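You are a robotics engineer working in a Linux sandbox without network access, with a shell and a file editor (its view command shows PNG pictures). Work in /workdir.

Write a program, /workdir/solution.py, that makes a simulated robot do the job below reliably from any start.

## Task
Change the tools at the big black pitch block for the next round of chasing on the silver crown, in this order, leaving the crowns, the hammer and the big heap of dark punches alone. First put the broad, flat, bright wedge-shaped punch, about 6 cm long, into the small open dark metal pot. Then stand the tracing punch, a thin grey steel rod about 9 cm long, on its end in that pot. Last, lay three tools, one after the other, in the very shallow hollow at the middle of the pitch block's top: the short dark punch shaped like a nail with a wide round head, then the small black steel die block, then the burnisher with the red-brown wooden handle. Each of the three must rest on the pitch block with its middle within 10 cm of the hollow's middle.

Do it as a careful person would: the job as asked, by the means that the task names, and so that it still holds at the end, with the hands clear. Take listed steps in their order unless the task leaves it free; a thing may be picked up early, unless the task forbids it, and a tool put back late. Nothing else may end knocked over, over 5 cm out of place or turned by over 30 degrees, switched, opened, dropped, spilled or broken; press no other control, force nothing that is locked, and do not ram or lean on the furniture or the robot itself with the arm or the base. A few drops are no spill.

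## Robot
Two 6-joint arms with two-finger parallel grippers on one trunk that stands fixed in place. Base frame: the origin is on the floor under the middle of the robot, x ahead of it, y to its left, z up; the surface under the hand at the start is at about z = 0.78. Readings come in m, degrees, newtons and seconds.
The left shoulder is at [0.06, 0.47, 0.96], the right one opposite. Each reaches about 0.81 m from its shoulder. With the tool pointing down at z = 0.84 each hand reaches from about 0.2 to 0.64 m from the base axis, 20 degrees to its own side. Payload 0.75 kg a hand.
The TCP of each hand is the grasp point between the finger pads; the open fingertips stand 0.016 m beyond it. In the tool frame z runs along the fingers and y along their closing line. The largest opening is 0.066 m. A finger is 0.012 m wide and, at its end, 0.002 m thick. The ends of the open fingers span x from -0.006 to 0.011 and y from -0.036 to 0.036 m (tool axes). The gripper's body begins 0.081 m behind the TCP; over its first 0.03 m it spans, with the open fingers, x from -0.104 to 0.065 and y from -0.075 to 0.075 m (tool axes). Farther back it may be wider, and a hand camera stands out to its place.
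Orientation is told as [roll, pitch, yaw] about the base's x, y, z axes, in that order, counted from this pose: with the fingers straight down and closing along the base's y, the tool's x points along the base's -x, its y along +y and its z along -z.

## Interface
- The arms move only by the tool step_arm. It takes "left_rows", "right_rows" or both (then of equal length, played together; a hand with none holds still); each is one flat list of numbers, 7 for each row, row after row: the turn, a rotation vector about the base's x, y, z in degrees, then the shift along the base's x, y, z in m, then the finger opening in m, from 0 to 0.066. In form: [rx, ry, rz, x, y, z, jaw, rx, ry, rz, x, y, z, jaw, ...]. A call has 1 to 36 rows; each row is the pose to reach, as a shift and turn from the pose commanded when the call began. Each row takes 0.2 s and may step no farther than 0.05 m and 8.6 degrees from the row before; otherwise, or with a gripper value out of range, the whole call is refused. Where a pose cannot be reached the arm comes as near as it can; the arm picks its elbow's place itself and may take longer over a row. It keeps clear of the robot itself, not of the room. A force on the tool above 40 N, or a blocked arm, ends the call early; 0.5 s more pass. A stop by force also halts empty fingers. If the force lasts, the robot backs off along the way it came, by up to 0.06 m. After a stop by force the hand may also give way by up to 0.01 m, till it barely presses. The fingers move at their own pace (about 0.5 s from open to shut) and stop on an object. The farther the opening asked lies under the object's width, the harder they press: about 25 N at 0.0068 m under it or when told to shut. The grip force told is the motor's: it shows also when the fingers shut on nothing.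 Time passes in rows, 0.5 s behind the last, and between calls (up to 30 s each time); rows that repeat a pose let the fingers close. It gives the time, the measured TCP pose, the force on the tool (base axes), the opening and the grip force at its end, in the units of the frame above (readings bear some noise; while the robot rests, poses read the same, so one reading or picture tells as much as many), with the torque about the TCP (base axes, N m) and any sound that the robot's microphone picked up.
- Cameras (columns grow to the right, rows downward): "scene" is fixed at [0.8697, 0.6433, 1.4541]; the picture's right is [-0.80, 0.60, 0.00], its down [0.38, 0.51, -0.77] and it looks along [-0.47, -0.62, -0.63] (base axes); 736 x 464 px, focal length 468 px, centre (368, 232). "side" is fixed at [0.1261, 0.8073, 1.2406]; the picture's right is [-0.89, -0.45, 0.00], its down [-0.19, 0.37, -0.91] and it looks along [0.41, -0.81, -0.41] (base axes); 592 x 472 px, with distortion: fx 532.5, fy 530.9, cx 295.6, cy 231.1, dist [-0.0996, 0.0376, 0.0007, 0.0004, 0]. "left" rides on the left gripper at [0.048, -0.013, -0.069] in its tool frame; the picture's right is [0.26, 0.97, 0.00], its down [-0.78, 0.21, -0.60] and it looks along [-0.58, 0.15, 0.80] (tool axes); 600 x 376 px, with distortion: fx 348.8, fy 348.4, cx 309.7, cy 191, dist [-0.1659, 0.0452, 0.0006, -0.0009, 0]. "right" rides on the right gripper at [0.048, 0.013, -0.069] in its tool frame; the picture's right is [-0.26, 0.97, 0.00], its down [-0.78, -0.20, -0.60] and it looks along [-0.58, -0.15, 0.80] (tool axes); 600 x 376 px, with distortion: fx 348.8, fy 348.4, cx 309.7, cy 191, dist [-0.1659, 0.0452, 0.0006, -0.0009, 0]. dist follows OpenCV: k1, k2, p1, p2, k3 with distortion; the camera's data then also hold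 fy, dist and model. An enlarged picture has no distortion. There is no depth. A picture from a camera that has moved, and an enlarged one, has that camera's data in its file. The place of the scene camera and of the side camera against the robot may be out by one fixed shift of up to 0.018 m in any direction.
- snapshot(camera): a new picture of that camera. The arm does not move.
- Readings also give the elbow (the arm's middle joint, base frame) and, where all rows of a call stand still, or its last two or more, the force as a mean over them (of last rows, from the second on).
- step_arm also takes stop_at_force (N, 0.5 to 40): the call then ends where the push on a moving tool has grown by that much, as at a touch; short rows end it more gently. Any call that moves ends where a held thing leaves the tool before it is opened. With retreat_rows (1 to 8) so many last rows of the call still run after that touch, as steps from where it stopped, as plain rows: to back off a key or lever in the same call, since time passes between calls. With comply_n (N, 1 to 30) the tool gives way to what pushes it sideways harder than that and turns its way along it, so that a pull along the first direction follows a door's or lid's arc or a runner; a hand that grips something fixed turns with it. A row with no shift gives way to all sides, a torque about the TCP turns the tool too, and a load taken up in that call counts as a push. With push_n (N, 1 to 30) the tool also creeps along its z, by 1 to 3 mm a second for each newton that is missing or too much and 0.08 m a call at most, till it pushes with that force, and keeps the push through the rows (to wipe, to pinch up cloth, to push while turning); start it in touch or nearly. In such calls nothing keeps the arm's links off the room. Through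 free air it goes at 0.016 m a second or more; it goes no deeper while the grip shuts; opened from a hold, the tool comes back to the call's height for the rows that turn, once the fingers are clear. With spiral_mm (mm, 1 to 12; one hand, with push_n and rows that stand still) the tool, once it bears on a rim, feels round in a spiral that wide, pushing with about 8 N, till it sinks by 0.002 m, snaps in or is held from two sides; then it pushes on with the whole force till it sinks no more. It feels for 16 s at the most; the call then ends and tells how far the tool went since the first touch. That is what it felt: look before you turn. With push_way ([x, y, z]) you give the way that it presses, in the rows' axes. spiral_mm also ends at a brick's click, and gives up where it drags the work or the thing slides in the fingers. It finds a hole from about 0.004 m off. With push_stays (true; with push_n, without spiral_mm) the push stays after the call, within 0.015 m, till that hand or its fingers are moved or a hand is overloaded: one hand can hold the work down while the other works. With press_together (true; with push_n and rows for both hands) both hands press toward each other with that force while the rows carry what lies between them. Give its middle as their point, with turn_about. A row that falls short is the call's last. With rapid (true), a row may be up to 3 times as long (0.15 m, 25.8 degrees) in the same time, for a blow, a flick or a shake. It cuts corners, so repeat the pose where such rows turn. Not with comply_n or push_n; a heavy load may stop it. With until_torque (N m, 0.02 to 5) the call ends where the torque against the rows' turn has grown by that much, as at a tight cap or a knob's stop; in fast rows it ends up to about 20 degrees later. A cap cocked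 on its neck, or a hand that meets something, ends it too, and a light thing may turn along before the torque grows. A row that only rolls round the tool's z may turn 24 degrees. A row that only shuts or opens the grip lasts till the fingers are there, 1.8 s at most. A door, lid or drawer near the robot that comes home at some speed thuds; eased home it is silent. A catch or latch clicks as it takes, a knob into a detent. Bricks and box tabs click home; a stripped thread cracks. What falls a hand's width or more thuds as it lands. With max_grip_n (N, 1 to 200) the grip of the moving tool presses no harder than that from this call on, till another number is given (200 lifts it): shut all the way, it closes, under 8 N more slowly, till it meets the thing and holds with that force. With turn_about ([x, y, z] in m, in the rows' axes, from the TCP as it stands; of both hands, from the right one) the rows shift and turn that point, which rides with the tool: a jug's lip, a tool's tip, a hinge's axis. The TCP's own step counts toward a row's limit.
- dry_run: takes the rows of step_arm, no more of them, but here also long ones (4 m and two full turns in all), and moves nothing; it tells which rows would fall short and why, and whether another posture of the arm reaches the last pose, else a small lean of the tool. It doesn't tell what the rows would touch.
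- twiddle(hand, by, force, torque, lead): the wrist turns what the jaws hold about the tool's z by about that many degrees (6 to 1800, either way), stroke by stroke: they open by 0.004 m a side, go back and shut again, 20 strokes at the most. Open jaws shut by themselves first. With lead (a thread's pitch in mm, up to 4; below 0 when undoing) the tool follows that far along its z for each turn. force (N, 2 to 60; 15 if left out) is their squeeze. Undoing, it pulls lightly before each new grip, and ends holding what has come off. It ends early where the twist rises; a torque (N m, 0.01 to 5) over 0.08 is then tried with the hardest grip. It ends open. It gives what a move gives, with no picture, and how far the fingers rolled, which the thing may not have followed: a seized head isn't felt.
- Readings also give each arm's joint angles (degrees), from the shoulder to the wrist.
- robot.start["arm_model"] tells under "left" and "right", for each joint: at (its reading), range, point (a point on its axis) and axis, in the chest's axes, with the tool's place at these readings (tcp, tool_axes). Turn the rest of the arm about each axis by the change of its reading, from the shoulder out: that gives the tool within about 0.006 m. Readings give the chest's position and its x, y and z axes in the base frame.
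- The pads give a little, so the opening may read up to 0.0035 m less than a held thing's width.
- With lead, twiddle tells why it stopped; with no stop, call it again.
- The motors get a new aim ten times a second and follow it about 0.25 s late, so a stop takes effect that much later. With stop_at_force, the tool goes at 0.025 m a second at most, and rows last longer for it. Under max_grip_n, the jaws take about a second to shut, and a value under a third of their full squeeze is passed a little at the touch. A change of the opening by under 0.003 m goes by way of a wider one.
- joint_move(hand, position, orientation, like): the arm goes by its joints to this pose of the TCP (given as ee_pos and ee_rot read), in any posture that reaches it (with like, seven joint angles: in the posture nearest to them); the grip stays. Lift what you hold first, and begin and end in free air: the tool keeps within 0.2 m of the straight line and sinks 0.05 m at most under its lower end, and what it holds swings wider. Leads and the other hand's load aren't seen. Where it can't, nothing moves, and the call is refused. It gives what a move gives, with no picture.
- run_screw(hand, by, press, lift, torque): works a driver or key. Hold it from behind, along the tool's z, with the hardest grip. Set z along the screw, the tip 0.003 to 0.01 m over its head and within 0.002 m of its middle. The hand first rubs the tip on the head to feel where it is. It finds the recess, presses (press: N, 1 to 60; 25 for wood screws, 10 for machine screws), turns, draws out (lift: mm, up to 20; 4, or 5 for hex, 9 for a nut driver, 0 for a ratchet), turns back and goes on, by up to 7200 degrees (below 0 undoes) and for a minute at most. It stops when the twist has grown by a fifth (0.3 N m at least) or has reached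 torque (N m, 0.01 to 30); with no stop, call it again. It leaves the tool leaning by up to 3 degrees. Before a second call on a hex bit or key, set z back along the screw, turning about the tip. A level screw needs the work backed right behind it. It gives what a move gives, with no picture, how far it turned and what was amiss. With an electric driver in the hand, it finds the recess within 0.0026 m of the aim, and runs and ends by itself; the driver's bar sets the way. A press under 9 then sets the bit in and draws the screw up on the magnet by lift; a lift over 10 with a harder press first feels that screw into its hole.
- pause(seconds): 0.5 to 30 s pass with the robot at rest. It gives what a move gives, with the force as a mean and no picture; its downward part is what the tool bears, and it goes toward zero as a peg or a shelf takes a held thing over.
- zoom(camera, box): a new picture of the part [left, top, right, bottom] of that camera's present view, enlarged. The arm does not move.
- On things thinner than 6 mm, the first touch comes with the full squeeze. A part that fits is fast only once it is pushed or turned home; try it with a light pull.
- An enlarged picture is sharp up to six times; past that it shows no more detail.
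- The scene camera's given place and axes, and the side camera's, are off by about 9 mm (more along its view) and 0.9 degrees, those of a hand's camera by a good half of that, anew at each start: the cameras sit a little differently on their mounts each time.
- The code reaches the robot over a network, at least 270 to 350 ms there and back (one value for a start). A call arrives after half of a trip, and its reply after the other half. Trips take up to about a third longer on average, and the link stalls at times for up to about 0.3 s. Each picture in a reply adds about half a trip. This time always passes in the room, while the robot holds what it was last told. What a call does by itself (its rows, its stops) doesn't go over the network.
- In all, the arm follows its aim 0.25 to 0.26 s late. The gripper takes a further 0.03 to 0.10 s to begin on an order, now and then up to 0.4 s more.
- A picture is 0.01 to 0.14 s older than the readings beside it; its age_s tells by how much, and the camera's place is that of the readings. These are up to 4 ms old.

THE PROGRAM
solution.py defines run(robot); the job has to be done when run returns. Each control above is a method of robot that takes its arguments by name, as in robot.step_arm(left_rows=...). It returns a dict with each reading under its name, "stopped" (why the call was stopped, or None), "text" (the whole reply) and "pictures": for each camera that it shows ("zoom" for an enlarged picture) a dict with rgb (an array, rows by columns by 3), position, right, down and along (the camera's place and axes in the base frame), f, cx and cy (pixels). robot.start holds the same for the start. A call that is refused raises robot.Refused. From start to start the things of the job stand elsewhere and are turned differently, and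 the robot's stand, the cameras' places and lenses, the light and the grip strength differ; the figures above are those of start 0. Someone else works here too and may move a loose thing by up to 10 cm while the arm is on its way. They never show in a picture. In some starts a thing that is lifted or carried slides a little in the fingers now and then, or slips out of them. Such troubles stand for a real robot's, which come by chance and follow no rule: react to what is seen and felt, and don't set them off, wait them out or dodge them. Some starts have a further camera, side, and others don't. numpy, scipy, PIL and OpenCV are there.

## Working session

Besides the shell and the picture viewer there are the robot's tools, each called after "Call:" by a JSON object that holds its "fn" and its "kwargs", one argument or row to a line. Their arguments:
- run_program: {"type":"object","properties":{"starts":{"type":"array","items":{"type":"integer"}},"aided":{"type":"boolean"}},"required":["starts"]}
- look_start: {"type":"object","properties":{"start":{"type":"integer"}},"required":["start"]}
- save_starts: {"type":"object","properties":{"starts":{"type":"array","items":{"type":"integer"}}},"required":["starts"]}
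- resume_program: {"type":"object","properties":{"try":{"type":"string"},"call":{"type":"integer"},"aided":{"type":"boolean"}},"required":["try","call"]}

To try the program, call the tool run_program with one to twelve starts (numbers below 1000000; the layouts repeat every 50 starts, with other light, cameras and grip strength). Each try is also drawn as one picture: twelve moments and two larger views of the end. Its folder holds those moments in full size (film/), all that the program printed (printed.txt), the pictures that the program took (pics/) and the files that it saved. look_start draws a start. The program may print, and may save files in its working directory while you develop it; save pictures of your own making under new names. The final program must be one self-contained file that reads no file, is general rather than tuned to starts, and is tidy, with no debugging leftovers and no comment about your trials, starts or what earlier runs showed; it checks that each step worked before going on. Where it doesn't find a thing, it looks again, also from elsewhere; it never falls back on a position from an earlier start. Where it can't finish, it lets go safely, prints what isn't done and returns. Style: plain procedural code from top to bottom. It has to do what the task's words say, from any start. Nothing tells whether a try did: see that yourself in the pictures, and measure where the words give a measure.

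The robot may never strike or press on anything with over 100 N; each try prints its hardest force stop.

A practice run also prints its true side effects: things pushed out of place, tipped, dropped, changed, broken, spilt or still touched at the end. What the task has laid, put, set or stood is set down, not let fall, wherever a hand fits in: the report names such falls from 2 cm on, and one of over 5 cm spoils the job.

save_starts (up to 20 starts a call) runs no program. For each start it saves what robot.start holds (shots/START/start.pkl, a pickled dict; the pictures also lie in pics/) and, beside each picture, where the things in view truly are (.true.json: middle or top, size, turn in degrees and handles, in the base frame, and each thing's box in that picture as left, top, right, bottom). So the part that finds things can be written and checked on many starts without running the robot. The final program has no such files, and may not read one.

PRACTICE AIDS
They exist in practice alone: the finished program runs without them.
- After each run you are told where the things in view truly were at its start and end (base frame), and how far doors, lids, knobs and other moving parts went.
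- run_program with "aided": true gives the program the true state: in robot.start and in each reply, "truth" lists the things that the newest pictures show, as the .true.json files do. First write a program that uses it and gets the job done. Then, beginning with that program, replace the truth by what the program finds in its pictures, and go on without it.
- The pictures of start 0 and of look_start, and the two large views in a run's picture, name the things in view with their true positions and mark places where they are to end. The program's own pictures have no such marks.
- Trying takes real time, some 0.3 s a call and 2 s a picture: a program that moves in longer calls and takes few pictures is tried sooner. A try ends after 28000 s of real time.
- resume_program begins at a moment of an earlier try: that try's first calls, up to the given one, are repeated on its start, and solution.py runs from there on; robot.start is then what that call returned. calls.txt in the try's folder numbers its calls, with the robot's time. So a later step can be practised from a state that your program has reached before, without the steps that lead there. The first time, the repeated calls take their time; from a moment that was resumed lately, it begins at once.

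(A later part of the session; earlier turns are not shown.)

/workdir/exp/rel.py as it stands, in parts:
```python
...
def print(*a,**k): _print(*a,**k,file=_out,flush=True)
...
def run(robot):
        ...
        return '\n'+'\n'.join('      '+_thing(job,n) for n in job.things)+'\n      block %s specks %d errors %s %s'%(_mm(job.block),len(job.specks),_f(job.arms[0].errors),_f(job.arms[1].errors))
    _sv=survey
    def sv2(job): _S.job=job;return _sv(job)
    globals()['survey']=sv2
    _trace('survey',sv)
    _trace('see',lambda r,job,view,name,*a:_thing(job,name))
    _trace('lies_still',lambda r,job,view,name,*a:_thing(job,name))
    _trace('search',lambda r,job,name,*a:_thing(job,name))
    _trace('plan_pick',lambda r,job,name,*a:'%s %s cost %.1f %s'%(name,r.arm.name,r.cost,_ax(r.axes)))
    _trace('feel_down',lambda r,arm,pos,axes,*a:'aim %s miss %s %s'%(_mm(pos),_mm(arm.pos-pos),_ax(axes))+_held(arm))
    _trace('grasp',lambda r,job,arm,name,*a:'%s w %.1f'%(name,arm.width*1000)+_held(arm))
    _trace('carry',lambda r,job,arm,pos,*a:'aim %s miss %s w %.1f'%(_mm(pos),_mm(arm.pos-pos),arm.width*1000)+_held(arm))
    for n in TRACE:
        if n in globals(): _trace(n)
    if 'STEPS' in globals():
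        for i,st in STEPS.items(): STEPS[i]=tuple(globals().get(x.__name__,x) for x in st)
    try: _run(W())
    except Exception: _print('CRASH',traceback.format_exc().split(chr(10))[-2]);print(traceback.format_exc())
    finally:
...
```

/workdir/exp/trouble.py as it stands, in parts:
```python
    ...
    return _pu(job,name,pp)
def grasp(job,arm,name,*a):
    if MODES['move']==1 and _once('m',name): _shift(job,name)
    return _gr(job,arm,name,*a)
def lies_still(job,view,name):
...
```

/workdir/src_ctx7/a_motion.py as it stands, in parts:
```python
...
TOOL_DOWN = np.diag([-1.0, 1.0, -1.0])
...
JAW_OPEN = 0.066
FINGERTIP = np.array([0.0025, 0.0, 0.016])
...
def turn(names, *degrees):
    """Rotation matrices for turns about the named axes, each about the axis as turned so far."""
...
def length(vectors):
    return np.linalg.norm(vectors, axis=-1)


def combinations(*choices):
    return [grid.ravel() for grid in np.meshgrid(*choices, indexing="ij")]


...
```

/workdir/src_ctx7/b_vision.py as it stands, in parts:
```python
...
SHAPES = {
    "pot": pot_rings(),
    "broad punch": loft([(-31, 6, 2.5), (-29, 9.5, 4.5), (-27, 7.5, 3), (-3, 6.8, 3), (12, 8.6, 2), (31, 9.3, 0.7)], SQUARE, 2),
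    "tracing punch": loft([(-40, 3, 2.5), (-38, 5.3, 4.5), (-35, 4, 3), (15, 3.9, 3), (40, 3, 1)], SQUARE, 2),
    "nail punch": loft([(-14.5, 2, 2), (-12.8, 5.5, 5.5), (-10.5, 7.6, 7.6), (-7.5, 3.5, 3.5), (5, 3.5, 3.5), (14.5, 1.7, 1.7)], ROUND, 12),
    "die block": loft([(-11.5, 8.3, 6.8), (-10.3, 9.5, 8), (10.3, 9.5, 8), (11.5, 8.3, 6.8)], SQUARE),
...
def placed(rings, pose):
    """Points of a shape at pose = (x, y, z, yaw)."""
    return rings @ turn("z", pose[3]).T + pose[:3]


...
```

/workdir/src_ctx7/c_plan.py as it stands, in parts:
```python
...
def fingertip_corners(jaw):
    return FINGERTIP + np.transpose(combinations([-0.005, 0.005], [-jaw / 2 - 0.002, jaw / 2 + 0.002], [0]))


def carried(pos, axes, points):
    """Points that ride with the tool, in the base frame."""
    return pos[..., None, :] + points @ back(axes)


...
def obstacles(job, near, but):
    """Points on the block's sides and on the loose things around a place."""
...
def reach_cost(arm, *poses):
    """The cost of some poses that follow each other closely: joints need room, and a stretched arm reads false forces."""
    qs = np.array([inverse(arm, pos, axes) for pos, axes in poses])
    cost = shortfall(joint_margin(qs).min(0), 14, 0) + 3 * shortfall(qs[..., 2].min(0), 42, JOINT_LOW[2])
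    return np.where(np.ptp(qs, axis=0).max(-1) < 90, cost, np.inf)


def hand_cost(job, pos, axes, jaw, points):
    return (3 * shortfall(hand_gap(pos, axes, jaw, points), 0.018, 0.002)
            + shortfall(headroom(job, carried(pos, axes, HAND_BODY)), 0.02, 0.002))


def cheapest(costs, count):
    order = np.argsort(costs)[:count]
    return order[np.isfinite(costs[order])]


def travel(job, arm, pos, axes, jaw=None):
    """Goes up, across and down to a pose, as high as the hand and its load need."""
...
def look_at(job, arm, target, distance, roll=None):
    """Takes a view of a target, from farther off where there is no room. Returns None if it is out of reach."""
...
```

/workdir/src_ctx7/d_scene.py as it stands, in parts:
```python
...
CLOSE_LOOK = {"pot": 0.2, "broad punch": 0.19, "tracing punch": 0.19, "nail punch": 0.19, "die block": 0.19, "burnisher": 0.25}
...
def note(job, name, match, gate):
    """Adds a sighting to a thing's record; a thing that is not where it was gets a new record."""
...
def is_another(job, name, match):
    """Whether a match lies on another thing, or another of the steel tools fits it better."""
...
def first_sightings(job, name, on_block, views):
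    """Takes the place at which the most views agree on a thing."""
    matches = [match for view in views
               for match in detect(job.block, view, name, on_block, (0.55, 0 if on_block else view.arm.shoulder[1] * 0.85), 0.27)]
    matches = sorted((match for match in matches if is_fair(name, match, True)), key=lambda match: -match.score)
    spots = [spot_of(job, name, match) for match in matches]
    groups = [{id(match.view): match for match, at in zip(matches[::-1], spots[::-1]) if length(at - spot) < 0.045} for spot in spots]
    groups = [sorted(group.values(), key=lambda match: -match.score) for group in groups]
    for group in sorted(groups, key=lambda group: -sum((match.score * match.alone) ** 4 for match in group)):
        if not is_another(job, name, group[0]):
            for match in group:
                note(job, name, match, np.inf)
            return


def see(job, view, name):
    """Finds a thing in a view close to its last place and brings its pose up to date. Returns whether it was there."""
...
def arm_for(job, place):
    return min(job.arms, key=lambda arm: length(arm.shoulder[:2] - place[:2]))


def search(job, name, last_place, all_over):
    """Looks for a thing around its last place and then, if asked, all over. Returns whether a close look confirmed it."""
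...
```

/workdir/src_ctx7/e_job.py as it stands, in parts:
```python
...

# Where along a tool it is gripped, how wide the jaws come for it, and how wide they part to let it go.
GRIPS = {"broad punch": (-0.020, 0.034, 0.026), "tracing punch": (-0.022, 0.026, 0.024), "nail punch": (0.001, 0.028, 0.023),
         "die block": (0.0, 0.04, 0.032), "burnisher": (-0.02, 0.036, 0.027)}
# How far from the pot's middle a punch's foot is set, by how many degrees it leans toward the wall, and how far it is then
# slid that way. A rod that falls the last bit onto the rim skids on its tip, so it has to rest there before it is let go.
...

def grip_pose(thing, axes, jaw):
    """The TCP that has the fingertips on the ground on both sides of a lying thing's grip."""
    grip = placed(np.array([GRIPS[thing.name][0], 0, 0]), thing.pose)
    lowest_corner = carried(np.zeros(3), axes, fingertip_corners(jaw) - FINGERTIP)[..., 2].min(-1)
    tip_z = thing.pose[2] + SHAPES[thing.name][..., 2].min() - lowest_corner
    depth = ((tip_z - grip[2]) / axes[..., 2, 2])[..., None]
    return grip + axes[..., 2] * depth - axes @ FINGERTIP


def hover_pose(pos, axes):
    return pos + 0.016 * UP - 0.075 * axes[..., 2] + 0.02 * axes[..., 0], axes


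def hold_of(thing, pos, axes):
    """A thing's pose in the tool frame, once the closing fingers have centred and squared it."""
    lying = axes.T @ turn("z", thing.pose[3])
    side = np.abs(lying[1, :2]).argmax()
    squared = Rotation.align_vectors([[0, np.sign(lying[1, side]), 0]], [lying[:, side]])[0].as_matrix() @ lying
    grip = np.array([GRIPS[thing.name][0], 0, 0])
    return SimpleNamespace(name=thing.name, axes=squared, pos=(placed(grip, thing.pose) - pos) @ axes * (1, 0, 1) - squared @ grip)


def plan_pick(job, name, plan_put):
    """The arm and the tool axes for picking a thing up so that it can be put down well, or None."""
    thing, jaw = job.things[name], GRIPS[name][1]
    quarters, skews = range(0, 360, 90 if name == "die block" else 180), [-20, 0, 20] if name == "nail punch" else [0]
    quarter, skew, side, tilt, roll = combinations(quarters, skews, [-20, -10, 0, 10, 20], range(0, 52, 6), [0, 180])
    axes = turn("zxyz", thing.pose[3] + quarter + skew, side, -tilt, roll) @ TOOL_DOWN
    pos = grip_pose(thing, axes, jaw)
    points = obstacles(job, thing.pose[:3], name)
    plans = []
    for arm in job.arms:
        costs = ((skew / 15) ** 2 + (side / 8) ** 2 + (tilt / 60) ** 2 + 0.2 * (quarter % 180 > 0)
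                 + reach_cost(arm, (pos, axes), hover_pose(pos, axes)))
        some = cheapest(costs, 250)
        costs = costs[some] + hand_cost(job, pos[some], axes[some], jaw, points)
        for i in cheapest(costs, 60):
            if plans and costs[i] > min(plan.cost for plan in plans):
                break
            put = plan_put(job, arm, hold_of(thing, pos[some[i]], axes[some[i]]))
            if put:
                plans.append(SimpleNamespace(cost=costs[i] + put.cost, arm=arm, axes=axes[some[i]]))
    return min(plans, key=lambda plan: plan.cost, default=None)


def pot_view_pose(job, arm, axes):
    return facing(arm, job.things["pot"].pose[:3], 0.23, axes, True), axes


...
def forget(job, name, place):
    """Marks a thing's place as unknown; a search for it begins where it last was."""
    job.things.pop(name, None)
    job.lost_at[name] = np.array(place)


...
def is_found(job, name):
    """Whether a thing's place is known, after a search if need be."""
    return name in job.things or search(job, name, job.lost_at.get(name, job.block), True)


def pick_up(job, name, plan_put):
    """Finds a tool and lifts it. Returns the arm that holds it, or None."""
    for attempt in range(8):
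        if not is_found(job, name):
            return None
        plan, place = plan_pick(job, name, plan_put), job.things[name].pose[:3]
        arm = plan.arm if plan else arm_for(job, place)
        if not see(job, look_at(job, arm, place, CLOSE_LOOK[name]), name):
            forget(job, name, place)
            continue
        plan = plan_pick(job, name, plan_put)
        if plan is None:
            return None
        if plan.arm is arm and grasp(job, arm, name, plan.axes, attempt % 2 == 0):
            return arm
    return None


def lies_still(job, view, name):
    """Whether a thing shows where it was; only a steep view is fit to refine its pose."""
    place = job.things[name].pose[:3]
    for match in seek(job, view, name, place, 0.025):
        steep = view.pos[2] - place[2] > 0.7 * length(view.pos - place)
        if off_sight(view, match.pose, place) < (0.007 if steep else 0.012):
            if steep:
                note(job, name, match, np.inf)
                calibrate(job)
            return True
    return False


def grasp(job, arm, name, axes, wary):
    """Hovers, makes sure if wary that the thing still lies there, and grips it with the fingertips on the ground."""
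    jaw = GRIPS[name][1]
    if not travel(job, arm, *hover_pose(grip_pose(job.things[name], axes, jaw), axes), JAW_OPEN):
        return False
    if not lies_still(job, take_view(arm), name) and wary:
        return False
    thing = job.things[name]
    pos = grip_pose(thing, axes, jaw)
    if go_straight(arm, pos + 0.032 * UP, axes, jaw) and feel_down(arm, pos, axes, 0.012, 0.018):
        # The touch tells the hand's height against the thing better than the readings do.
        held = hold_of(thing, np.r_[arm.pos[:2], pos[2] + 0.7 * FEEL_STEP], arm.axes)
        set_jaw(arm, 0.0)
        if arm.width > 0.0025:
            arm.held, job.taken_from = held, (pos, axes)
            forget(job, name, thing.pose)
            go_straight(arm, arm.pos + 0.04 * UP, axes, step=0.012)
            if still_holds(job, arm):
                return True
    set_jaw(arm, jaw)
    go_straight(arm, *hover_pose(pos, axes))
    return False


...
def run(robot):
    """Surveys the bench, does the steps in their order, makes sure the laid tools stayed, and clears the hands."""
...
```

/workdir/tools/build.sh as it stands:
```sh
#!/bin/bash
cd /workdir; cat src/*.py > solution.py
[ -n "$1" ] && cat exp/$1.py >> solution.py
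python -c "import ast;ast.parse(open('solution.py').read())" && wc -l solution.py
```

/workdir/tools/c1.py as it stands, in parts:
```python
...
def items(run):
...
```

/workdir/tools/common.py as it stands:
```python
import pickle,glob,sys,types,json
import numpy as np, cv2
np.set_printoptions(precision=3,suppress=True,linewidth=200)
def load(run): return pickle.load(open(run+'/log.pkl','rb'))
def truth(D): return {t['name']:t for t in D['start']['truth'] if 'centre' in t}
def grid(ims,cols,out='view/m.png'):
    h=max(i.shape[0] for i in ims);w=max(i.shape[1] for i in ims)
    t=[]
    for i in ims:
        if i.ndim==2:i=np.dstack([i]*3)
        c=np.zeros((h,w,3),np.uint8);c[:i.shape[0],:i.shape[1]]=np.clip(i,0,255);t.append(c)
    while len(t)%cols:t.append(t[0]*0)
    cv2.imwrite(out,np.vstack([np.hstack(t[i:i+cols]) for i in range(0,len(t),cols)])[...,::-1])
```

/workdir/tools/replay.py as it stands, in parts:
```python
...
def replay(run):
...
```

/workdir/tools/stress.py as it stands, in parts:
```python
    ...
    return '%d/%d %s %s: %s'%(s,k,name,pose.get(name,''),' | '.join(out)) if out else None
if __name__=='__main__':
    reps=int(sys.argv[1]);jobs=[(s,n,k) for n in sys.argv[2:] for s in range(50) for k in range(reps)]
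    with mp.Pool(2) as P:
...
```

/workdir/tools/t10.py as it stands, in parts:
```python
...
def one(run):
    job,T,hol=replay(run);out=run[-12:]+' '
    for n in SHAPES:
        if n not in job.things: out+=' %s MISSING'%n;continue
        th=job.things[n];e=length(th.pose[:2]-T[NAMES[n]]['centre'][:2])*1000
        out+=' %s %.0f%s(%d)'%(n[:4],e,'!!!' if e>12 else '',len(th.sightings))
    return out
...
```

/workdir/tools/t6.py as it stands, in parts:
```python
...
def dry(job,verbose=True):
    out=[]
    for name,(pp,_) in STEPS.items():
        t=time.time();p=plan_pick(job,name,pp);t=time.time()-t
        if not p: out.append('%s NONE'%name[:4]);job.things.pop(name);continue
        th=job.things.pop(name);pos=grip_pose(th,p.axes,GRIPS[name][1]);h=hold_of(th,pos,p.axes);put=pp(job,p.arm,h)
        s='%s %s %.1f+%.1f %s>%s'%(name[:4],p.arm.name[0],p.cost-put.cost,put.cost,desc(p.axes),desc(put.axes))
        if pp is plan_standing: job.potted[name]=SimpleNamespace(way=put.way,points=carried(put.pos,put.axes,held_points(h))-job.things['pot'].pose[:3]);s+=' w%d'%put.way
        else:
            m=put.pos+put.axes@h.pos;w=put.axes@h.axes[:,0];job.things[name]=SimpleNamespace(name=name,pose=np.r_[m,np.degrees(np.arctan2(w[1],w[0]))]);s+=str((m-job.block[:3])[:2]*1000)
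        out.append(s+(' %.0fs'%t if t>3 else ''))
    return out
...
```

View /workdir/view/s42.png

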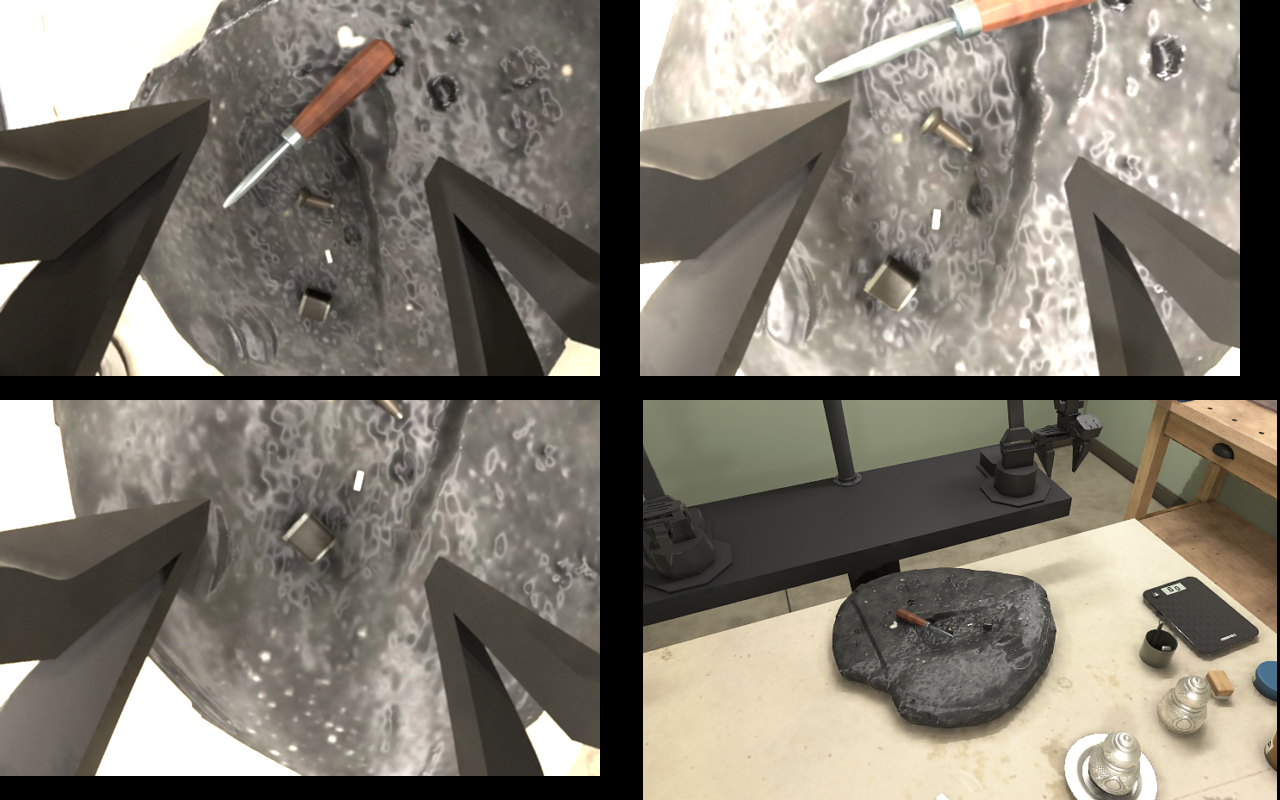

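```bash
cd /workdir && python - <<'E'
p='src/d_scene.py';s=open(p).read()
old='''        if not is_another(job, name, group[0]):
            for match in group:
                note(job, name, match, np.inf)
            return
'''
new='''        if not is_another(job, name, group[0]):
            for match in group[::-1]:
                if match is group[0] or not is_another(job, name, match):
                    note(job, name, match, np.inf)
            return
'''
assert old in s;s=s.replace(old,new);open(p,'w').write(s)

p='src/e_job.py';s=open(p).read()
def rep(old,new):
    global s
    assert s.count(old)==1,old;s=s.replace(old,new)
rep('''# Where along a tool it is gripped, how wide the jaws come for it, and how wide they part to let it go.
GRIPS = {"broad punch": (-0.020, 0.034, 0.026), "tracing punch": (-0.022, 0.026, 0.024), "nail punch": (0.001, 0.028, 0.023),
         "die block": (0.0, 0.04, 0.032), "burnisher": (-0.02, 0.036, 0.027)}
''','''# Where along a tool it may be gripped, the best place first, how wide the jaws come for it, and how wide they part to let it go.
GRIPS = {"broad punch": ([-0.020], 0.034, 0.026), "tracing punch": ([-0.022], 0.026, 0.024), "nail punch": ([0.001], 0.028, 0.023),
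         "die block": ([0.0], 0.04, 0.032), "burnisher": ([-0.02, -0.005, -0.05], 0.036, 0.027)}
''')
rep('''def grip_pose(thing, axes, jaw):
    """The TCP that has the fingertips on the ground on both sides of a lying thing's grip."""
    grip = placed(np.array([GRIPS[thing.name][0], 0, 0]), thing.pose)
    lowest_corner = carried(np.zeros(3), axes, fingertip_corners(jaw) - FINGERTIP)[..., 2].min(-1)
    tip_z = thing.pose[2] + SHAPES[thing.name][..., 2].min() - lowest_corner
    depth = ((tip_z - grip[2]) / axes[..., 2, 2])[..., None]
''','''def grip_pose(thing, along, axes):
    """The TCP that has the fingertips on the ground on both sides of a lying thing, so far along it."""
    grip = placed(np.multiply.outer(along, [1, 0, 0]), thing.pose)
    lowest_corner = carried(np.zeros(3), axes, fingertip_corners(GRIPS[thing.name][1]) - FINGERTIP)[..., 2].min(-1)
    tip_z = thing.pose[2] + SHAPES[thing.name][..., 2].min() - lowest_corner
    depth = ((tip_z - grip[..., 2]) / axes[..., 2, 2])[..., None]
''')
rep('def hold_of(thing, pos, axes):','def hold_of(thing, along, pos, axes):')
rep('''    grip = np.array([GRIPS[thing.name][0], 0, 0])
    return SimpleNamespace(name''','''    grip = np.array([along, 0, 0])
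    return SimpleNamespace(name''')
i=s.index('def plan_pick');j=s.index('def pot_view_pose')
s=s[:i]+'''def plan_pick(job, name, plan_put):
    """The arm, the place along a thing and the tool axes for picking it up so that it can be put down well, or None."""
    thing, (grips, jaw, _) = job.things[name], GRIPS[name]
    quarters, skews = range(0, 360, 90 if name == "die block" else 180), [-20, 0, 20] if name == "nail punch" else [0]
    along, quarter, skew, side, tilt, roll = combinations(grips, quarters, skews, [-20, -10, 0, 10, 20], range(0, 52, 3), [0, 180])
    axes = turn("zxyz", thing.pose[3] + quarter + skew, side, -tilt, roll) @ TOOL_DOWN
    pos = grip_pose(thing, along, axes)
    points = obstacles(job, thing.pose[:3], name)
    plans = []
    for arm in job.arms:
        costs = ((skew / 15) ** 2 + (side / 8) ** 2 + (tilt / 60) ** 2 + 0.2 * (quarter % 180 > 0) + 0.8 * (along != grips[0])
                 + reach_cost(arm, (pos, axes), hover_pose(pos, axes)))
        some = cheapest(costs, 1000)
        costs[some] += hand_cost(job, pos[some], axes[some], jaw, points)
        for i in some[cheapest(costs[some], 400)]:
            if plans and costs[i] > min(plan.cost for plan in plans):
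                break
            put = plan_put(job, arm, hold_of(thing, along[i], pos[i], axes[i]))
            if put:
                plans.append(SimpleNamespace(cost=costs[i] + put.cost, arm=arm, along=along[i], axes=axes[i]))
    return min(plans, key=lambda plan: plan.cost, default=None)


'''+s[j:]
i=s.index('def pick_up');j=s.index('def lies_still')
s=s[:i]+'''def pick_up(job, name, plan_put):
    """Finds a tool and lifts it. Returns the arm that holds it, or None."""
    blocked = False
    for attempt in range(8):
        if not is_found(job, name):
            return None
        plan, place = plan_pick(job, name, plan_put), job.things[name].pose[:3]
        arm = plan.arm if plan else arm_for(job, place)
        if not see(job, look_at(job, arm, place, CLOSE_LOOK[name]), name):
            forget(job, name, place)
            continue
        plan = plan_pick(job, name, plan_put)
        if plan is None:
            if blocked:
                return None
            blocked = True
            look_for_neighbours(job, name)
        elif plan.arm is arm and grasp(job, name, plan, attempt % 2 == 0):
            return arm
    return None


def look_for_neighbours(job, name):
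    """Seeks the things around a tool anew, since what seems to be in the way may have been moved or mistaken."""
    for other, thing in list(job.things.items()):
        if other != name and length(thing.pose[:2] - job.things[name].pose[:2]) < 0.15:
            search(job, other, thing.pose, False)


'''+s[j:]
rep('''def grasp(job, arm, name, axes, wary):''','''def grasp(job, name, plan, wary):''')
rep('''    jaw = GRIPS[name][1]
    if not travel(job, arm, *hover_pose(grip_pose(job.things[name], axes, jaw), axes), JAW_OPEN):''','''    arm, axes, jaw = plan.arm, plan.axes, GRIPS[name][1]
    if not travel(job, arm, *hover_pose(grip_pose(job.things[name], plan.along, axes), axes), JAW_OPEN):''')
rep('pos = grip_pose(thing, axes, jaw)\n    if go','pos = grip_pose(thing, plan.along, axes)\n    if go')
rep('held = hold_of(thing, np.r_','held = hold_of(thing, plan.along, np.r_')
open(p,'w').write(s)
E
sed -i "s/_trace('grasp',lambda r,job,arm,name,\*a:'%s w %.1f'%(name,arm.width\*1000)+_held(arm))/_trace('grasp',lambda r,job,name,plan,*a:'%s w %.1f'%(name,plan.arm.width*1000)+_held(plan.arm))/; s/'%s %s cost %.1f %s'%(name,r.arm.name,r.cost,_ax(r.axes))/'%s %s cost %.1f along %.0f %s'%(name,r.arm.name,r.cost,r.along*1000,_ax(r.axes))/" exp/dbg.py exp/trouble.py exp/two.py exp/rel.py
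sed -i "s/def grasp(job,arm,name,\*a):/def grasp(job,name,*a):/; s/return _gr(job,arm,name,\*a)/return _gr(job,name,*a)/" exp/trouble.py
sed -i "s/pos=grip_pose(th,p.axes,GRIPS\[name\]\[1\]);h=hold_of(th,pos,p.axes)/pos=grip_pose(th,p.along,p.axes);h=hold_of(th,p.along,pos,p.axes)/; s/s='%s %s %.1f+%.1f %s>%s'%(name\[:4\],p.arm.name\[0\],/s='%s %s%.0f %.1f+%.1f %s>%s'%(name[:4],p.arm.name[0],p.along*1000,/" tools/t6.py
export OMP_NUM_THREADS=1 OPENBLAS_NUM_THREADS=1
(python tools/t6.py 6 18 25 31 36 41 42 47 49 > /tmp/a.txt & python tools/replay.py runs/050_start46 "nail punch" > /tmp/b.txt; wait); tr '|' '\n' < /tmp/a.txt; cat /tmp/b.txt | sed 's/np.float64//g'
```

```text
6 broa l-20 0.2+1.0  -90/30/D s 0> -50/48/U s 0 w310 
 trac l-22 0.7+1.3  -90/45/D s 0> -50/51/U s 0 w130 
 nail l1 0.5+1.5  -27/21/D s 0> -45/35/D s 0[-30.   0.] 
 die  l0 0.2+0.3 -120/30/D s 0> -45/30/D s 0[10. 70.] 
 burn r-20 1.9+0.0  -47/26/D s10>  45/24/D s 0[  0. -40.]
18 broa l-20 0.2+2.4  -90/27/D s 0>  10/51/U s 0 w10 
 trac l-22 0.7+1.5  -90/45/D s 0>  10/51/U s 0 w190 
 nail l1 0.5+0.7  -72/36/D s 0> -45/36/D s 0[-30.   0.] 
 die  l0 0.3+0.3 -121/33/D s 0> -30/33/D s 0[10. 70.] 
 burn r-20 1.9+1.9  129/26/U s10>  15/24/U s 0[-30. -60.]
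25 broa l-20 0.2+1.1  -90/30/D s 0>  10/48/U s 0 w10 
 trac l-22 1.0+1.3  -90/48/D s 0>  20/48/U s 0 w200 
 nail l1 0.0+0.8  -36/12/D s 0> -30/26/D s 0[  0. -10.] 
 die  l0 0.1+0.2 -105/15/D s 0> -30/15/D s 0[10. 70.] 
 burn r-50 1.4+0.4    5/24/D s 0>  30/24/D s 0[  0. -60.]
31 broa l-20 0.2+1.0  -90/30/D s 0> -60/48/U s 0 w300 
 trac l-22 0.7+1.3  -90/45/D s 0> -60/51/U s 0 w120 
 nail l1 0.2+0.1  -39/24/D s 0> -30/24/D s 0[  0. -10.] 
 die  l0 0.1+0.3 -166/15/U s 0> -60/15/U s 0[10. 70.] 
 burn r-5 3.5+0.7   83/40/D s10>  30/39/D s 0[  0. -60.]
36 broa l-20 0.2+1.0  -90/30/D s 0> -60/48/U s 0 w300 
 trac l-22 0.7+1.3  -90/45/D s 0> -60/51/U s 0 w120 
 nail l1 0.6+3.9   69/ 6/U s 0> -15/20/U s 0[-30.  70.] 
 die  l0 0.3+0.7  -90/33/D s 0> -30/33/D s 0[20. 60.] 
 burn r-20 0.1+0.5    4/21/D s 0>  45/21/D s 0[-10. -60.]
41 broa l-20 0.2+1.0  -90/30/D s 0> -40/48/U s 0 w320 
 trac l-22 0.7+1.3  -90/45/D s 0> -40/51/U s 0 w140 
 nail l1 0.1+0.9   -5/21/D s 0> -30/35/D s 0[  0. -10.] 
 die  l0 0.2+0.2 -127/27/D s 0> -30/27/D s 0[10. 70.] 
 burn r-50 4.4+1.7   99/29/U s10>  30/27/U s 0[-10. -60.]
42 broa l-20 0.2+1.0  -90/30/D s 0> -20/48/U s 0 w340 
 trac l-22 0.7+1.4  -90/45/D s 0> -30/51/U s 0 w150 
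 nail l1 0.2+0.1  -52/24/D s 0> -30/24/D s 0[  0. -10.] 
 die  l0 0.1+0.2   80/15/D s 0> -30/15/D s 0[10. 70.] 
 burn r-50 3.3+2.8  128/18/U s10>  30/15/U s 0[-20. -60.]
47 broa l-20 0.2+2.7  -90/27/D s 0> -20/51/U s 0 w340 
 trac l-22 0.7+1.4  -90/45/D s 0> -30/51/U s 0 w150 
 nail l1 0.0+1.6 -158/12/U s 0> -60/26/U s 0[-30.   0.] 
 die  l0 0.2+0.2 -121/27/D s 0> -30/27/D s 0[10. 70.] 
 burn r-50 1.5+0.1    4/36/D s 0>  45/36/D s 0[  0. -50.]
49 broa l-20 0.3+1.0  -90/33/D s 0> -40/45/U s 0 w320 
 trac l-22 1.2+1.2  -90/48/D s 0> -40/48/U s 0 w140 
 nail l1 0.3+2.0   96/30/D s 0> -45/44/D s 0[-30.   0.] 4s 
 die  l0 0.8+0.5   13/39/D s 0> -30/39/D s 0[ 0. 70.] 
 burn r-20 2.0+0.0  -49/31/D s10>  30/30/D s 0[  0. -40.]
   burnisher [ 485.3 -551.2  787.3 -142.5] true [ 488. -547.  788. -142.] [(13, (0.91)), (8, (0.91)), (17, (0.92))]
   pot [524.  352.6 834.7 110.7] true [ 521.  357.  835. -127.] [(46, (0.59)), (37, (0.67)), (32, (0.76)), (39, (0.77))]
   nail punch [356.1 359.1 785.2 -85.4] true [353. 362. 785. -85.] [(39, (0.83)), (46, (0.84)), (32, (0.88))]
   die block [317.1 371.5 788.  -12.5] true [313. 377. 788.  73.] [(39, (0.85)), (46, (0.86))]
   broad punch [431.2  26.3 855.4 -90.9] true [430.  30. 854. -90.] [(22, (0.77)), (27, (0.83)), (48, (0.83)), (25, (0.86)), (53, (0.86)), (51, (0.87))]
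   tracing punch [392.  -92.5 853.8 -90.3] true [390. -90. 854. -90.] [(48, (0.76)), (22, (0.79)), (25, (0.84)), (53, (0.87))]
   block [508.3 -33.9   0.   -0.2] [505. -28.   0.   0.] 17
True True
   burnisher [ 485.2 -551.3  787.2 -142.5] true [ 488. -547.  788. -142.] [(13, (0.91)), (8, (0.91)), (17, (0.92))]
   pot [524.2 352.6 834.7 110.9] true [ 521.  357.  835. -127.] [(46, (0.59)), (37, (0.67)), (32, (0.76)), (39, (0.77))]
   nail punch [356.  358.1 785.3 -84.7] true [353. 362. 785. -85.] [(39, (0.83)), (46, (0.84)), (32, (0.88)), (137, (0.86))]
   die block [317.1 370.9 788.  -12.4] true [313. 377. 788.  73.] [(39, (0.85)), (46, (0.86))]
   block [508.3 -33.9   0.   -0.2] [505. -28.   0.   0.] 17
True
```

```bash
cd /workdir; sed -i 's/range(0, 52, 3)/range(0, 52, 6)/' src/e_job.py; export OMP_NUM_THREADS=1 OPENBLAS_NUM_THREADS=1; time python tools/stress.py 4 belief; time timeout 330 python tools/stress.py 4 burnisher
```

```text
41/2 belief : burn 9
42/0 belief : burn 11
42/2 belief : burn 11
200
6/2 burnisher [ 754. -548.  788.  -87.]: burn NONE [ 754. -548.  788.  -87.]
27/0 burnisher [ 792. -305.  788.  -31.]: burn NONE [ 792. -305.  788.  -31.]
31/1 burnisher [ 679. -280.  788.  -85.]: burn 9
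31/2 burnisher [ 640. -230.  788.  -57.]: burn 18
31/3 burnisher [ 628. -217.  788.  -65.]: burn 13
34/0 burnisher [ 712. -343.  788.  112.]: burn 9
41/0 burnisher [ 664. -266.  788.  118.]: burn NONE [ 664. -266.  788.  118.]
41/3 burnisher [ 658. -248.  788.  108.]: burn 10
47/2 burnisher [ 801. -175.  788.  -17.]: burn NONE [ 801. -175.  788.  -17.]
200
real	3m30.828s
user	6m49.138s
sys	0m3.254s

real	3m4.367s
user	5m56.337s
sys	0m2.763s
```

```bash
cd /workdir && for r in 048_start324 049_start33 049_start31 050_start44 049_start35 049_start30; do echo -n "$r: "; awk '{printf "%s", ($4=="snapshot")?"S":($4=="joint_move"?"J":".")}' runs/$r/calls.txt | sed 's/\.\{6,\}/_/g'; echo; done; grep -h "MOVED" runs/0[2-5]*/trace.txt 2>/dev/null | awk '{print $2,$3}' | sort | uniq -c; grep "MOVED" runs/0[2-5]*/trace.txt | grep -v "runs/04[2-7]" | cut -c1-170 | head -40
```

```text
048_start324: JJ..S.S.S.S..S.S.S.S.S..S.S.S.S..S.S.S.S.S.S.S.S..S..S..S..S..S.S..S.S.S.S_S_S....S.S.S_S_S....S.S.S.S_S.S.S_S..S.S_S.S.S.
049_start33: JJ..S.S.S.S..S.S.S.S.S..S.S.S.S..S.S.S.S.S.S.S_S_S..S_S.S.S_S_S....S.S.S_S..S.S_S..S.S_S.S..S.
049_start31: JJ..S.S.S.S..S.S.S.S.S..S.S.S.S..S.S.S.S.S.S.S_S_S....S.S.S_S_S....S.S.S_S.S.S_S..S.S_S.S.S.
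050_start44: JJ..S.S.S.S..S.S.S.S.S..S.S.S.S..S.S.S.S.S.S.S_S_S....S.S.S_S_S....S.S.S.S_S..S.S_S..S.S_S.S..S.
049_start35: JJ..S.S.S.S..S.S.S.S.S..S.S.S.S..S.S.S.S.S.S.S_S_S....S.S.S_S_S....S.S.S_S..S.S_S..S.S_S.S..S.
049_start30: JJ..S.S.S.S..S.S.S.S.S..S.S.S.S..S.S.S.S.S.S.S_S_S....S.S.S_S_S....S.S.S_S.S.S_S..S.S_S.S.S.
      3 broad punch
      2 punch pot
      2 tracing punch
runs/033_start215/trace.txt:   MOVED tracing punch #168-169 [524. 142. 847.] [530. 135. 846.] yaw -91.0 -98.0 tilt 170 171
runs/036_start206/trace.txt:   MOVED tracing punch #234-235 [538.   4. 846.] [548.   9. 846.] yaw -60.0 -58.0 tilt 15 3
```

```bash
cd /workdir && python - <<'E'
import sys;sys.path.insert(0,'tools')
from common import *
f=[x for x in sorted(glob.glob('runs/048_start324/pics/*.png')) if not x.split('/')[-1].startswith('000')]
print([x.split('/')[-1][:-4] for x in f])
def im(x):
    a=cv2.imread(x)[...,::-1].astype(np.float32);a=cv2.resize(a,None,fx=.6,fy=.6,interpolation=cv2.INTER_AREA);a=np.ascontiguousarray(np.clip(255*(a/255)**.75,0,255).astype(np.uint8));cv2.putText(a,x.split('/')[-1][:-4],(4,14),0,.5,(255,0,0));return a
grid([im(x) for x in f[15:31]],4,'view/s324.png')
f=[x for x in sorted(glob.glob('runs/049_start33/pics/*.png')) if not x.split('/')[-1].startswith('000')]
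grid([im(x) for x in f[18:26]],4,'view/s33.png')
E
```

```text
['006_right', '008_right', '011_right', '013_right', '017_right', '019_right', '022_right', '025_right', '027_right', '032_left', '034_left', '037_left', '039_left', '043_left', '045_left', '048_left', '051_left', '053_left', '057_left', '059_left', '062_left', '066_right', '070_left', '073_right', '077_left', '081_right', '084_right', '087_left', '090_left', '092_left', '094_left', '113_left', '125_left', '130_left', '133_left', '135_left', '152_left', '163_left', '169_left', '171_left', '173_left', '176_left', '210_left', '212_left', '214_left', '250_left', '253_right', '255_right', '282_left', '284_left', '286_left']
```

View /workdir/view/s324.png

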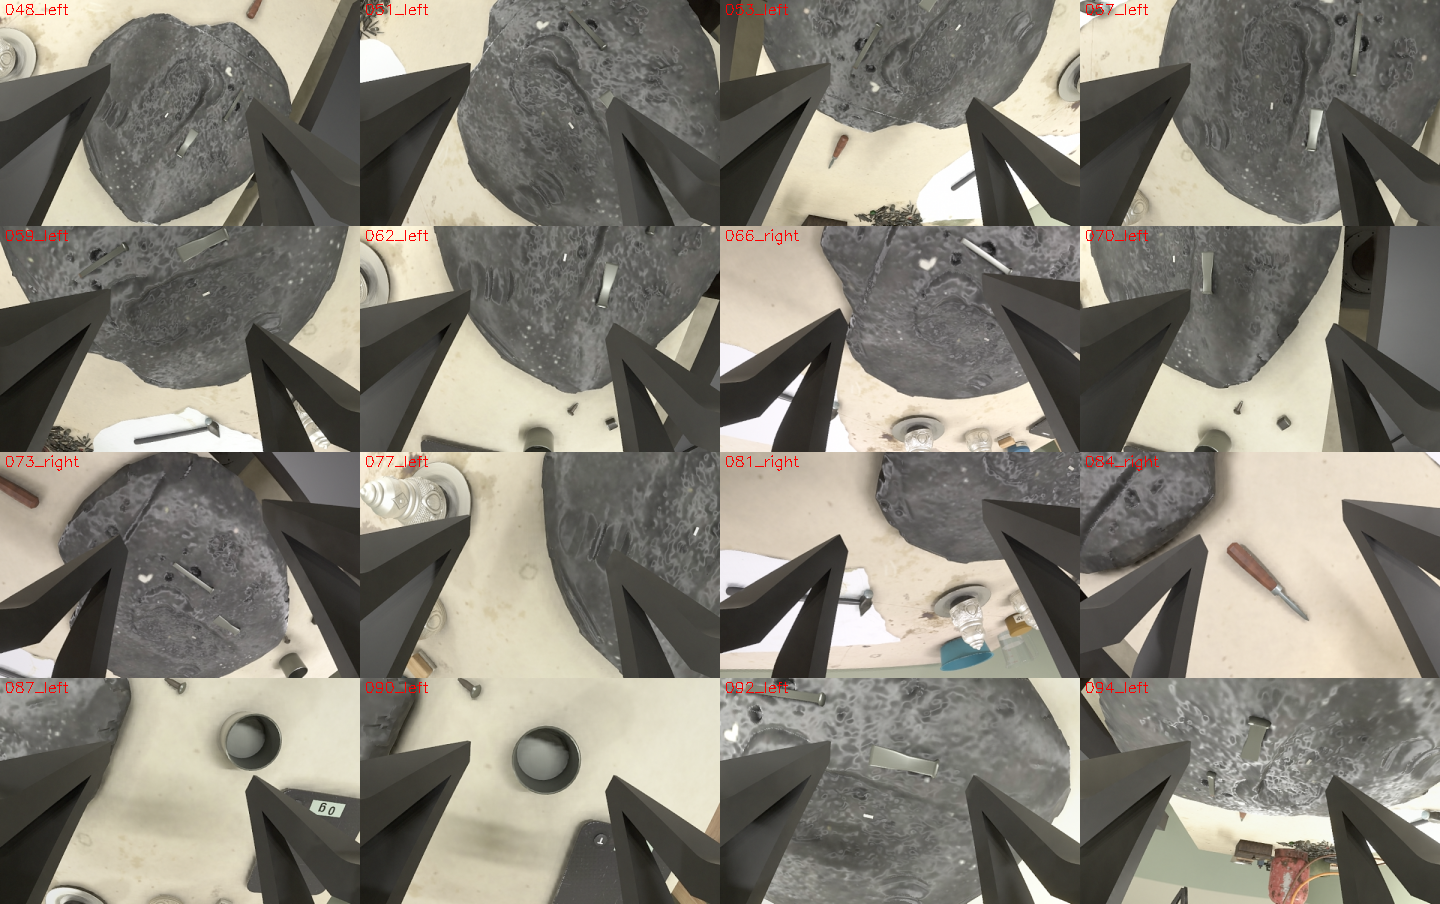

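View /workdir/view/s33.png

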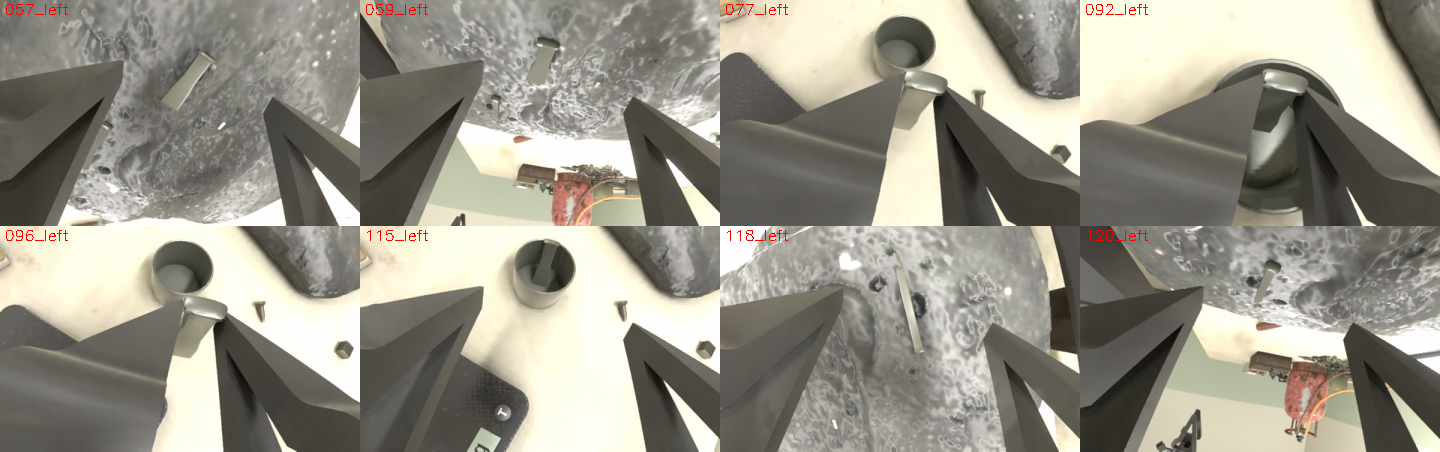

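```bash
cd /workdir && export OMP_NUM_THREADS=1 OPENBLAS_NUM_THREADS=1; cat > tools/t12.py <<'E'
src=open('tools/stress.py').read().split("if __name__=='__main__'")[0];exec(src)
code=open('src/e_job.py').read()
cases=[(6,'burnisher',2),(27,'burnisher',0),(41,'burnisher',0),(47,'burnisher',2),(31,'burnisher',2),(42,'belief',0)]
for tag,a,b in(('side30','[-20, -10, 0, 10, 20]','range(-30, 31, 10)'),('tilt3','range(0, 52, 6)','range(0, 52, 3)')):
    code=code.replace(a,b);exec(code)
    with mp.Pool(2) as P: print(tag,*P.map(one,cases),sep='\n  ')
E
python tools/t12.py
cat > tools/replay_all.py <<'E'
exec(open('tools/replay.py').read().split("if __name__=='__main__':\n    job,rest")[0])
import multiprocessing as mp
def one(run):
    try: job,rest,tj=replay(run)
    except Exception as e: return run+' ERR %r'%e
    off=np.median([t.pose[:2]-tj.things[n].pose[:2] for n,t in job.things.items()],0)
    s=''
    for n in SHAPES:
        t=job.things.get(n)
        if not t: s+=' %s MISSING'%n[:4];continue
        e=length(t.pose[:2]-tj.things[n].pose[:2]-off)*1000;y=(t.pose[3]-tj.things[n].pose[3]+180)%360-180
        s+=' %s %d:%.0f%s%s'%(n[:4],len(t.sightings),e,'!!' if e>9 else '',' YAW%.0f'%y if abs(y)>15 and n not in('pot','die block') else '')
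    return '%s off %s%s | block %.0f'%(run[5:],(off*1000).round(),s,length(job.block[:2]-tj.block[:2]-off)*1000)
with mp.Pool(2) as P:
    for o in P.imap(one,sys.argv[1:]): print(o,flush=True)
E
ls -d runs/0{39,40,41,42,43}_start* | tr '\n' ' '
```

```text
side30
  6/2 burnisher [ 754. -548.  788.  -87.]: burn 15
  27/0 burnisher [ 792. -305.  788.  -31.]: burn 16
  41/0 burnisher [ 664. -266.  788.  118.]: burn 20
  47/2 burnisher [ 801. -175.  788.  -17.]: burn NONE [ 801. -175.  788.  -17.]
  31/2 burnisher [ 640. -230.  788.  -57.]: burn 18
  42/0 belief : burn 11
tilt3
  6/2 burnisher [ 754. -548.  788.  -87.]: burn 15
  27/0 burnisher [ 792. -305.  788.  -31.]: burn 10
  41/0 burnisher [ 664. -266.  788.  118.]: burn 19
  47/2 burnisher [ 801. -175.  788.  -17.]: burn NONE [ 801. -175.  788.  -17.]
  31/2 burnisher [ 640. -230.  788.  -57.]: burn 17
  42/0 belief : burn 9
runs/039_start20 runs/039_start21 runs/039_start22 runs/039_start23 runs/039_start24 runs/039_start25 runs/039_start26 runs/039_start27 runs/039_start28 runs/039_start29 runs/040_start166 runs/040_start28 runs/041_start211 runs/041_start213 runs/041_start26 runs/041_start27 runs/041_start28 runs/041_start78 runs/042_start166 runs/042_start211 runs/043_start211 runs/043_start28 
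```

```bash
cd /workdir && export OMP_NUM_THREADS=1 OPENBLAS_NUM_THREADS=1; sed -i 's/\[-20, -10, 0, 10, 20\], range(0, 52, 6)/range(-30, 31, 10), range(0, 52, 6)/' src/e_job.py; python tools/replay_all.py runs/039_start2? runs/048_start* runs/049_start* runs/050_start* > /tmp/replay.txt 2>&1; cat /tmp/replay.txt
```

```text
Still running in the background as job /tmp/bash_jobs.1000/4e4faece9345 (pid 13691).
```

```bash
cat /tmp/replay.txt | sed 's/_start/_/; s/  */ /g'
```

```text
039_20 off [1. 0.] pot 4:2 broa 3:2 trac 3:0 nail 3:1 die 4:2 burn 4:6 | block 1
039_21 off [-1. -1.] pot 4:1 broa 6:1 trac 6:0 nail 5:2 die 3:2 burn 3:6 | block 2
039_22 off [ 1. -1.] pot 5:1 broa 6:1 trac 5:1 nail 3:1 die 4:1 burn 6:3 | block 2
039_23 off [-4. 1.] pot 5:1 broa 6:1 trac 4:2 nail 4:0 die 4:0 burn 4:5 | block 3
039_24 off [-1. -1.] pot 1:2 broa 3:1 trac 3:4 nail 3:2 die 3:1 burn 4:4 | block 1
039_25 off [ 9. -1.] pot 1:6 broa 5:1 trac 6:2 nail 3:1 die 4:2 burn 4:2 | block 2
039_26 off [ 4. -1.] pot 3:2 broa 2:2 trac 3:1 nail 4:0 die 4:0 burn 5:1 | block 2
039_27 off [2. 1.] pot 1:2 broa 5:0 trac 6:1 nail 4:1 die 3:1 burn 3:3 | block 2
039_28 off [-1. -1.] pot 5:2 broa 4:1 trac 3:2 nail 4:0 die 4:1 burn 6:6 | block 3
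039_29 off [ 2. -1.] pot 4:1 broa 3:2 trac 4:1 nail 4:2 die 2:2 burn 4:1 | block 1
048_28 off [-1. -0.] pot 5:2 broa 4:1 trac 2:1 nail 4:1 die 4:1 burn 6:7 | block 4
048_324 off [ 1. -1.] pot MISSING broa 3:1 trac 4:1 nail 3:0 die 3:2 burn 3:5 | block 1
049_30 off [ 1. -2.] pot 6:1 broa 6:0 trac 5:2 nail 4:0 die 4:1 burn 5:5 | block 1
049_31 off [-2. 0.] pot 5:1 broa 5:1 trac 6:0 nail 6:1 die 2:0 burn 3:1 | block 1
049_32 off [-1. -2.] pot 1:3 broa 6:1 trac 6:1 nail 6:2 die 3:1 burn 6:0 | block 3
049_33 off [-1. 3.] pot 6:1 broa 6:1 trac 2:0 nail 5:0 die 1:2 burn 4:1 | block 3
049_34 off [ 2. -0.] pot 4:0 broa 6:0 trac 6:0 nail 4:1 die 4:1 burn 4:2 | block 2
049_35 off [ 3. -2.] pot 5:1 broa 6:1 trac 4:1 nail 4:0 die 4:1 burn 5:2 | block 2
049_36 off [1. 2.] pot 5:1 broa 6:0 trac 4:1 nail 4:0 die 2:1 burn 3:1 | block 4
049_37 off [0. 2.] pot 3:1 broa 6:1 trac 5:1 nail 5:2 die 2:0 burn 6:4 | block 4
049_38 off [4. 0.] pot 6:0 broa 6:1 trac 5:1 nail 5:1 die 2:1 burn 6:2 | block 3
049_39 off [-1. 1.] pot 2:1 broa 5:1 trac 3:1 nail 4:0 die 2:2 burn 5:7 | block 3
050_40 off [-2. 0.] pot 2:2 broa 6:0 trac 5:2 nail 6:1 die 4:1 burn 6:3 | block 2
050_41 off [ 0. -0.] pot 3:1 broa 6:0 trac 6:0 nail 6:1 die 4:0 burn 5:3 | block 2
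050_42 off [ 5. -3.] pot 2:3 broa 6:1 trac 6:2 nail 3:1 die 4:1 burn 6:4 | block 3
050_43 off [5. 0.] pot 4:3 broa 5:2 trac 2:2 nail 5:2 die 4:1 burn 4:4 | block 2
050_44 off [-5. 2.] pot 3:1 broa 6:1 trac 3:1 nail 6:1 die 3:0 burn 4:4 | block 3
050_45 off [ 7. -1.] pot 4:3 broa 6:1 trac 5:2 nail 5:1 die 4:2 burn 2:5 | block 5
050_46 off [ 3. -4.] pot 4:1 broa 6:1 trac 4:2 nail 3:1 die 2:2 burn 3:5 | block 2
050_47 off [ 9. -2.] pot 1:6 broa 6:2 trac 6:1 nail 6:1 die 3:2 burn 2:2 | block 4
050_48 off [-0. -0.] pot 4:2 broa 4:0 trac 5:1 nail 3:1 die 3:1 burn 6:2 | block 2
050_49 off [ 3. -1.] pot 3:1 broa 6:0 trac 5:0 nail 5:2 die 5:0 burn 2:2 | block 5
```

```bash
cd /workdir; tools/build.sh dbg; cat tools/sum.py
```

```text
1302 solution.py
import sys,re;sys.path.insert(0,'tools')
from common import *
# one line a run: final state and whatever was out of the ordinary
for run in sys.argv[1:]:
    L=open(run+'/trace.txt').read();D=load(run)
    hol=np.array([t['top'] for t in D['start']['truth'] if t['name']=='pitch block hollow'][0])*1000
    F=re.search(r'FINAL (.*)',L)[1].split(' ; ');out=[]
    for i,f in enumerate(F):
        m=re.search(r'\[(.*?)\] y(-?\d+) t(-?\d+)',f);p=np.array(m[1].split(),float)
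        if i==0: pot=p
        elif i<3: out.append('%s r%.0f z%.0f t%s'%(f[:4],np.linalg.norm((p-pot)[:2]),p[2],m[3]))
        else: out.append('%s d%.0f z%.0f t%s'%(f[:4],np.linalg.norm((p-hol)[:2]),p[2],m[3]))
    odd=[l.strip()[:150] for l in L.split('\n') if re.search(r'-> (False|None) .|STOP|SOUND|MOVED|slipped|Not done|Error|cannot|False|search',l) and not re.search('let_go|survey',l)]
    print(run[5:],' | '.join(out),re.search(r'END clock (\d+)',L)[1]+'s')
    for o in odd[:8]: print('      ',o)
```

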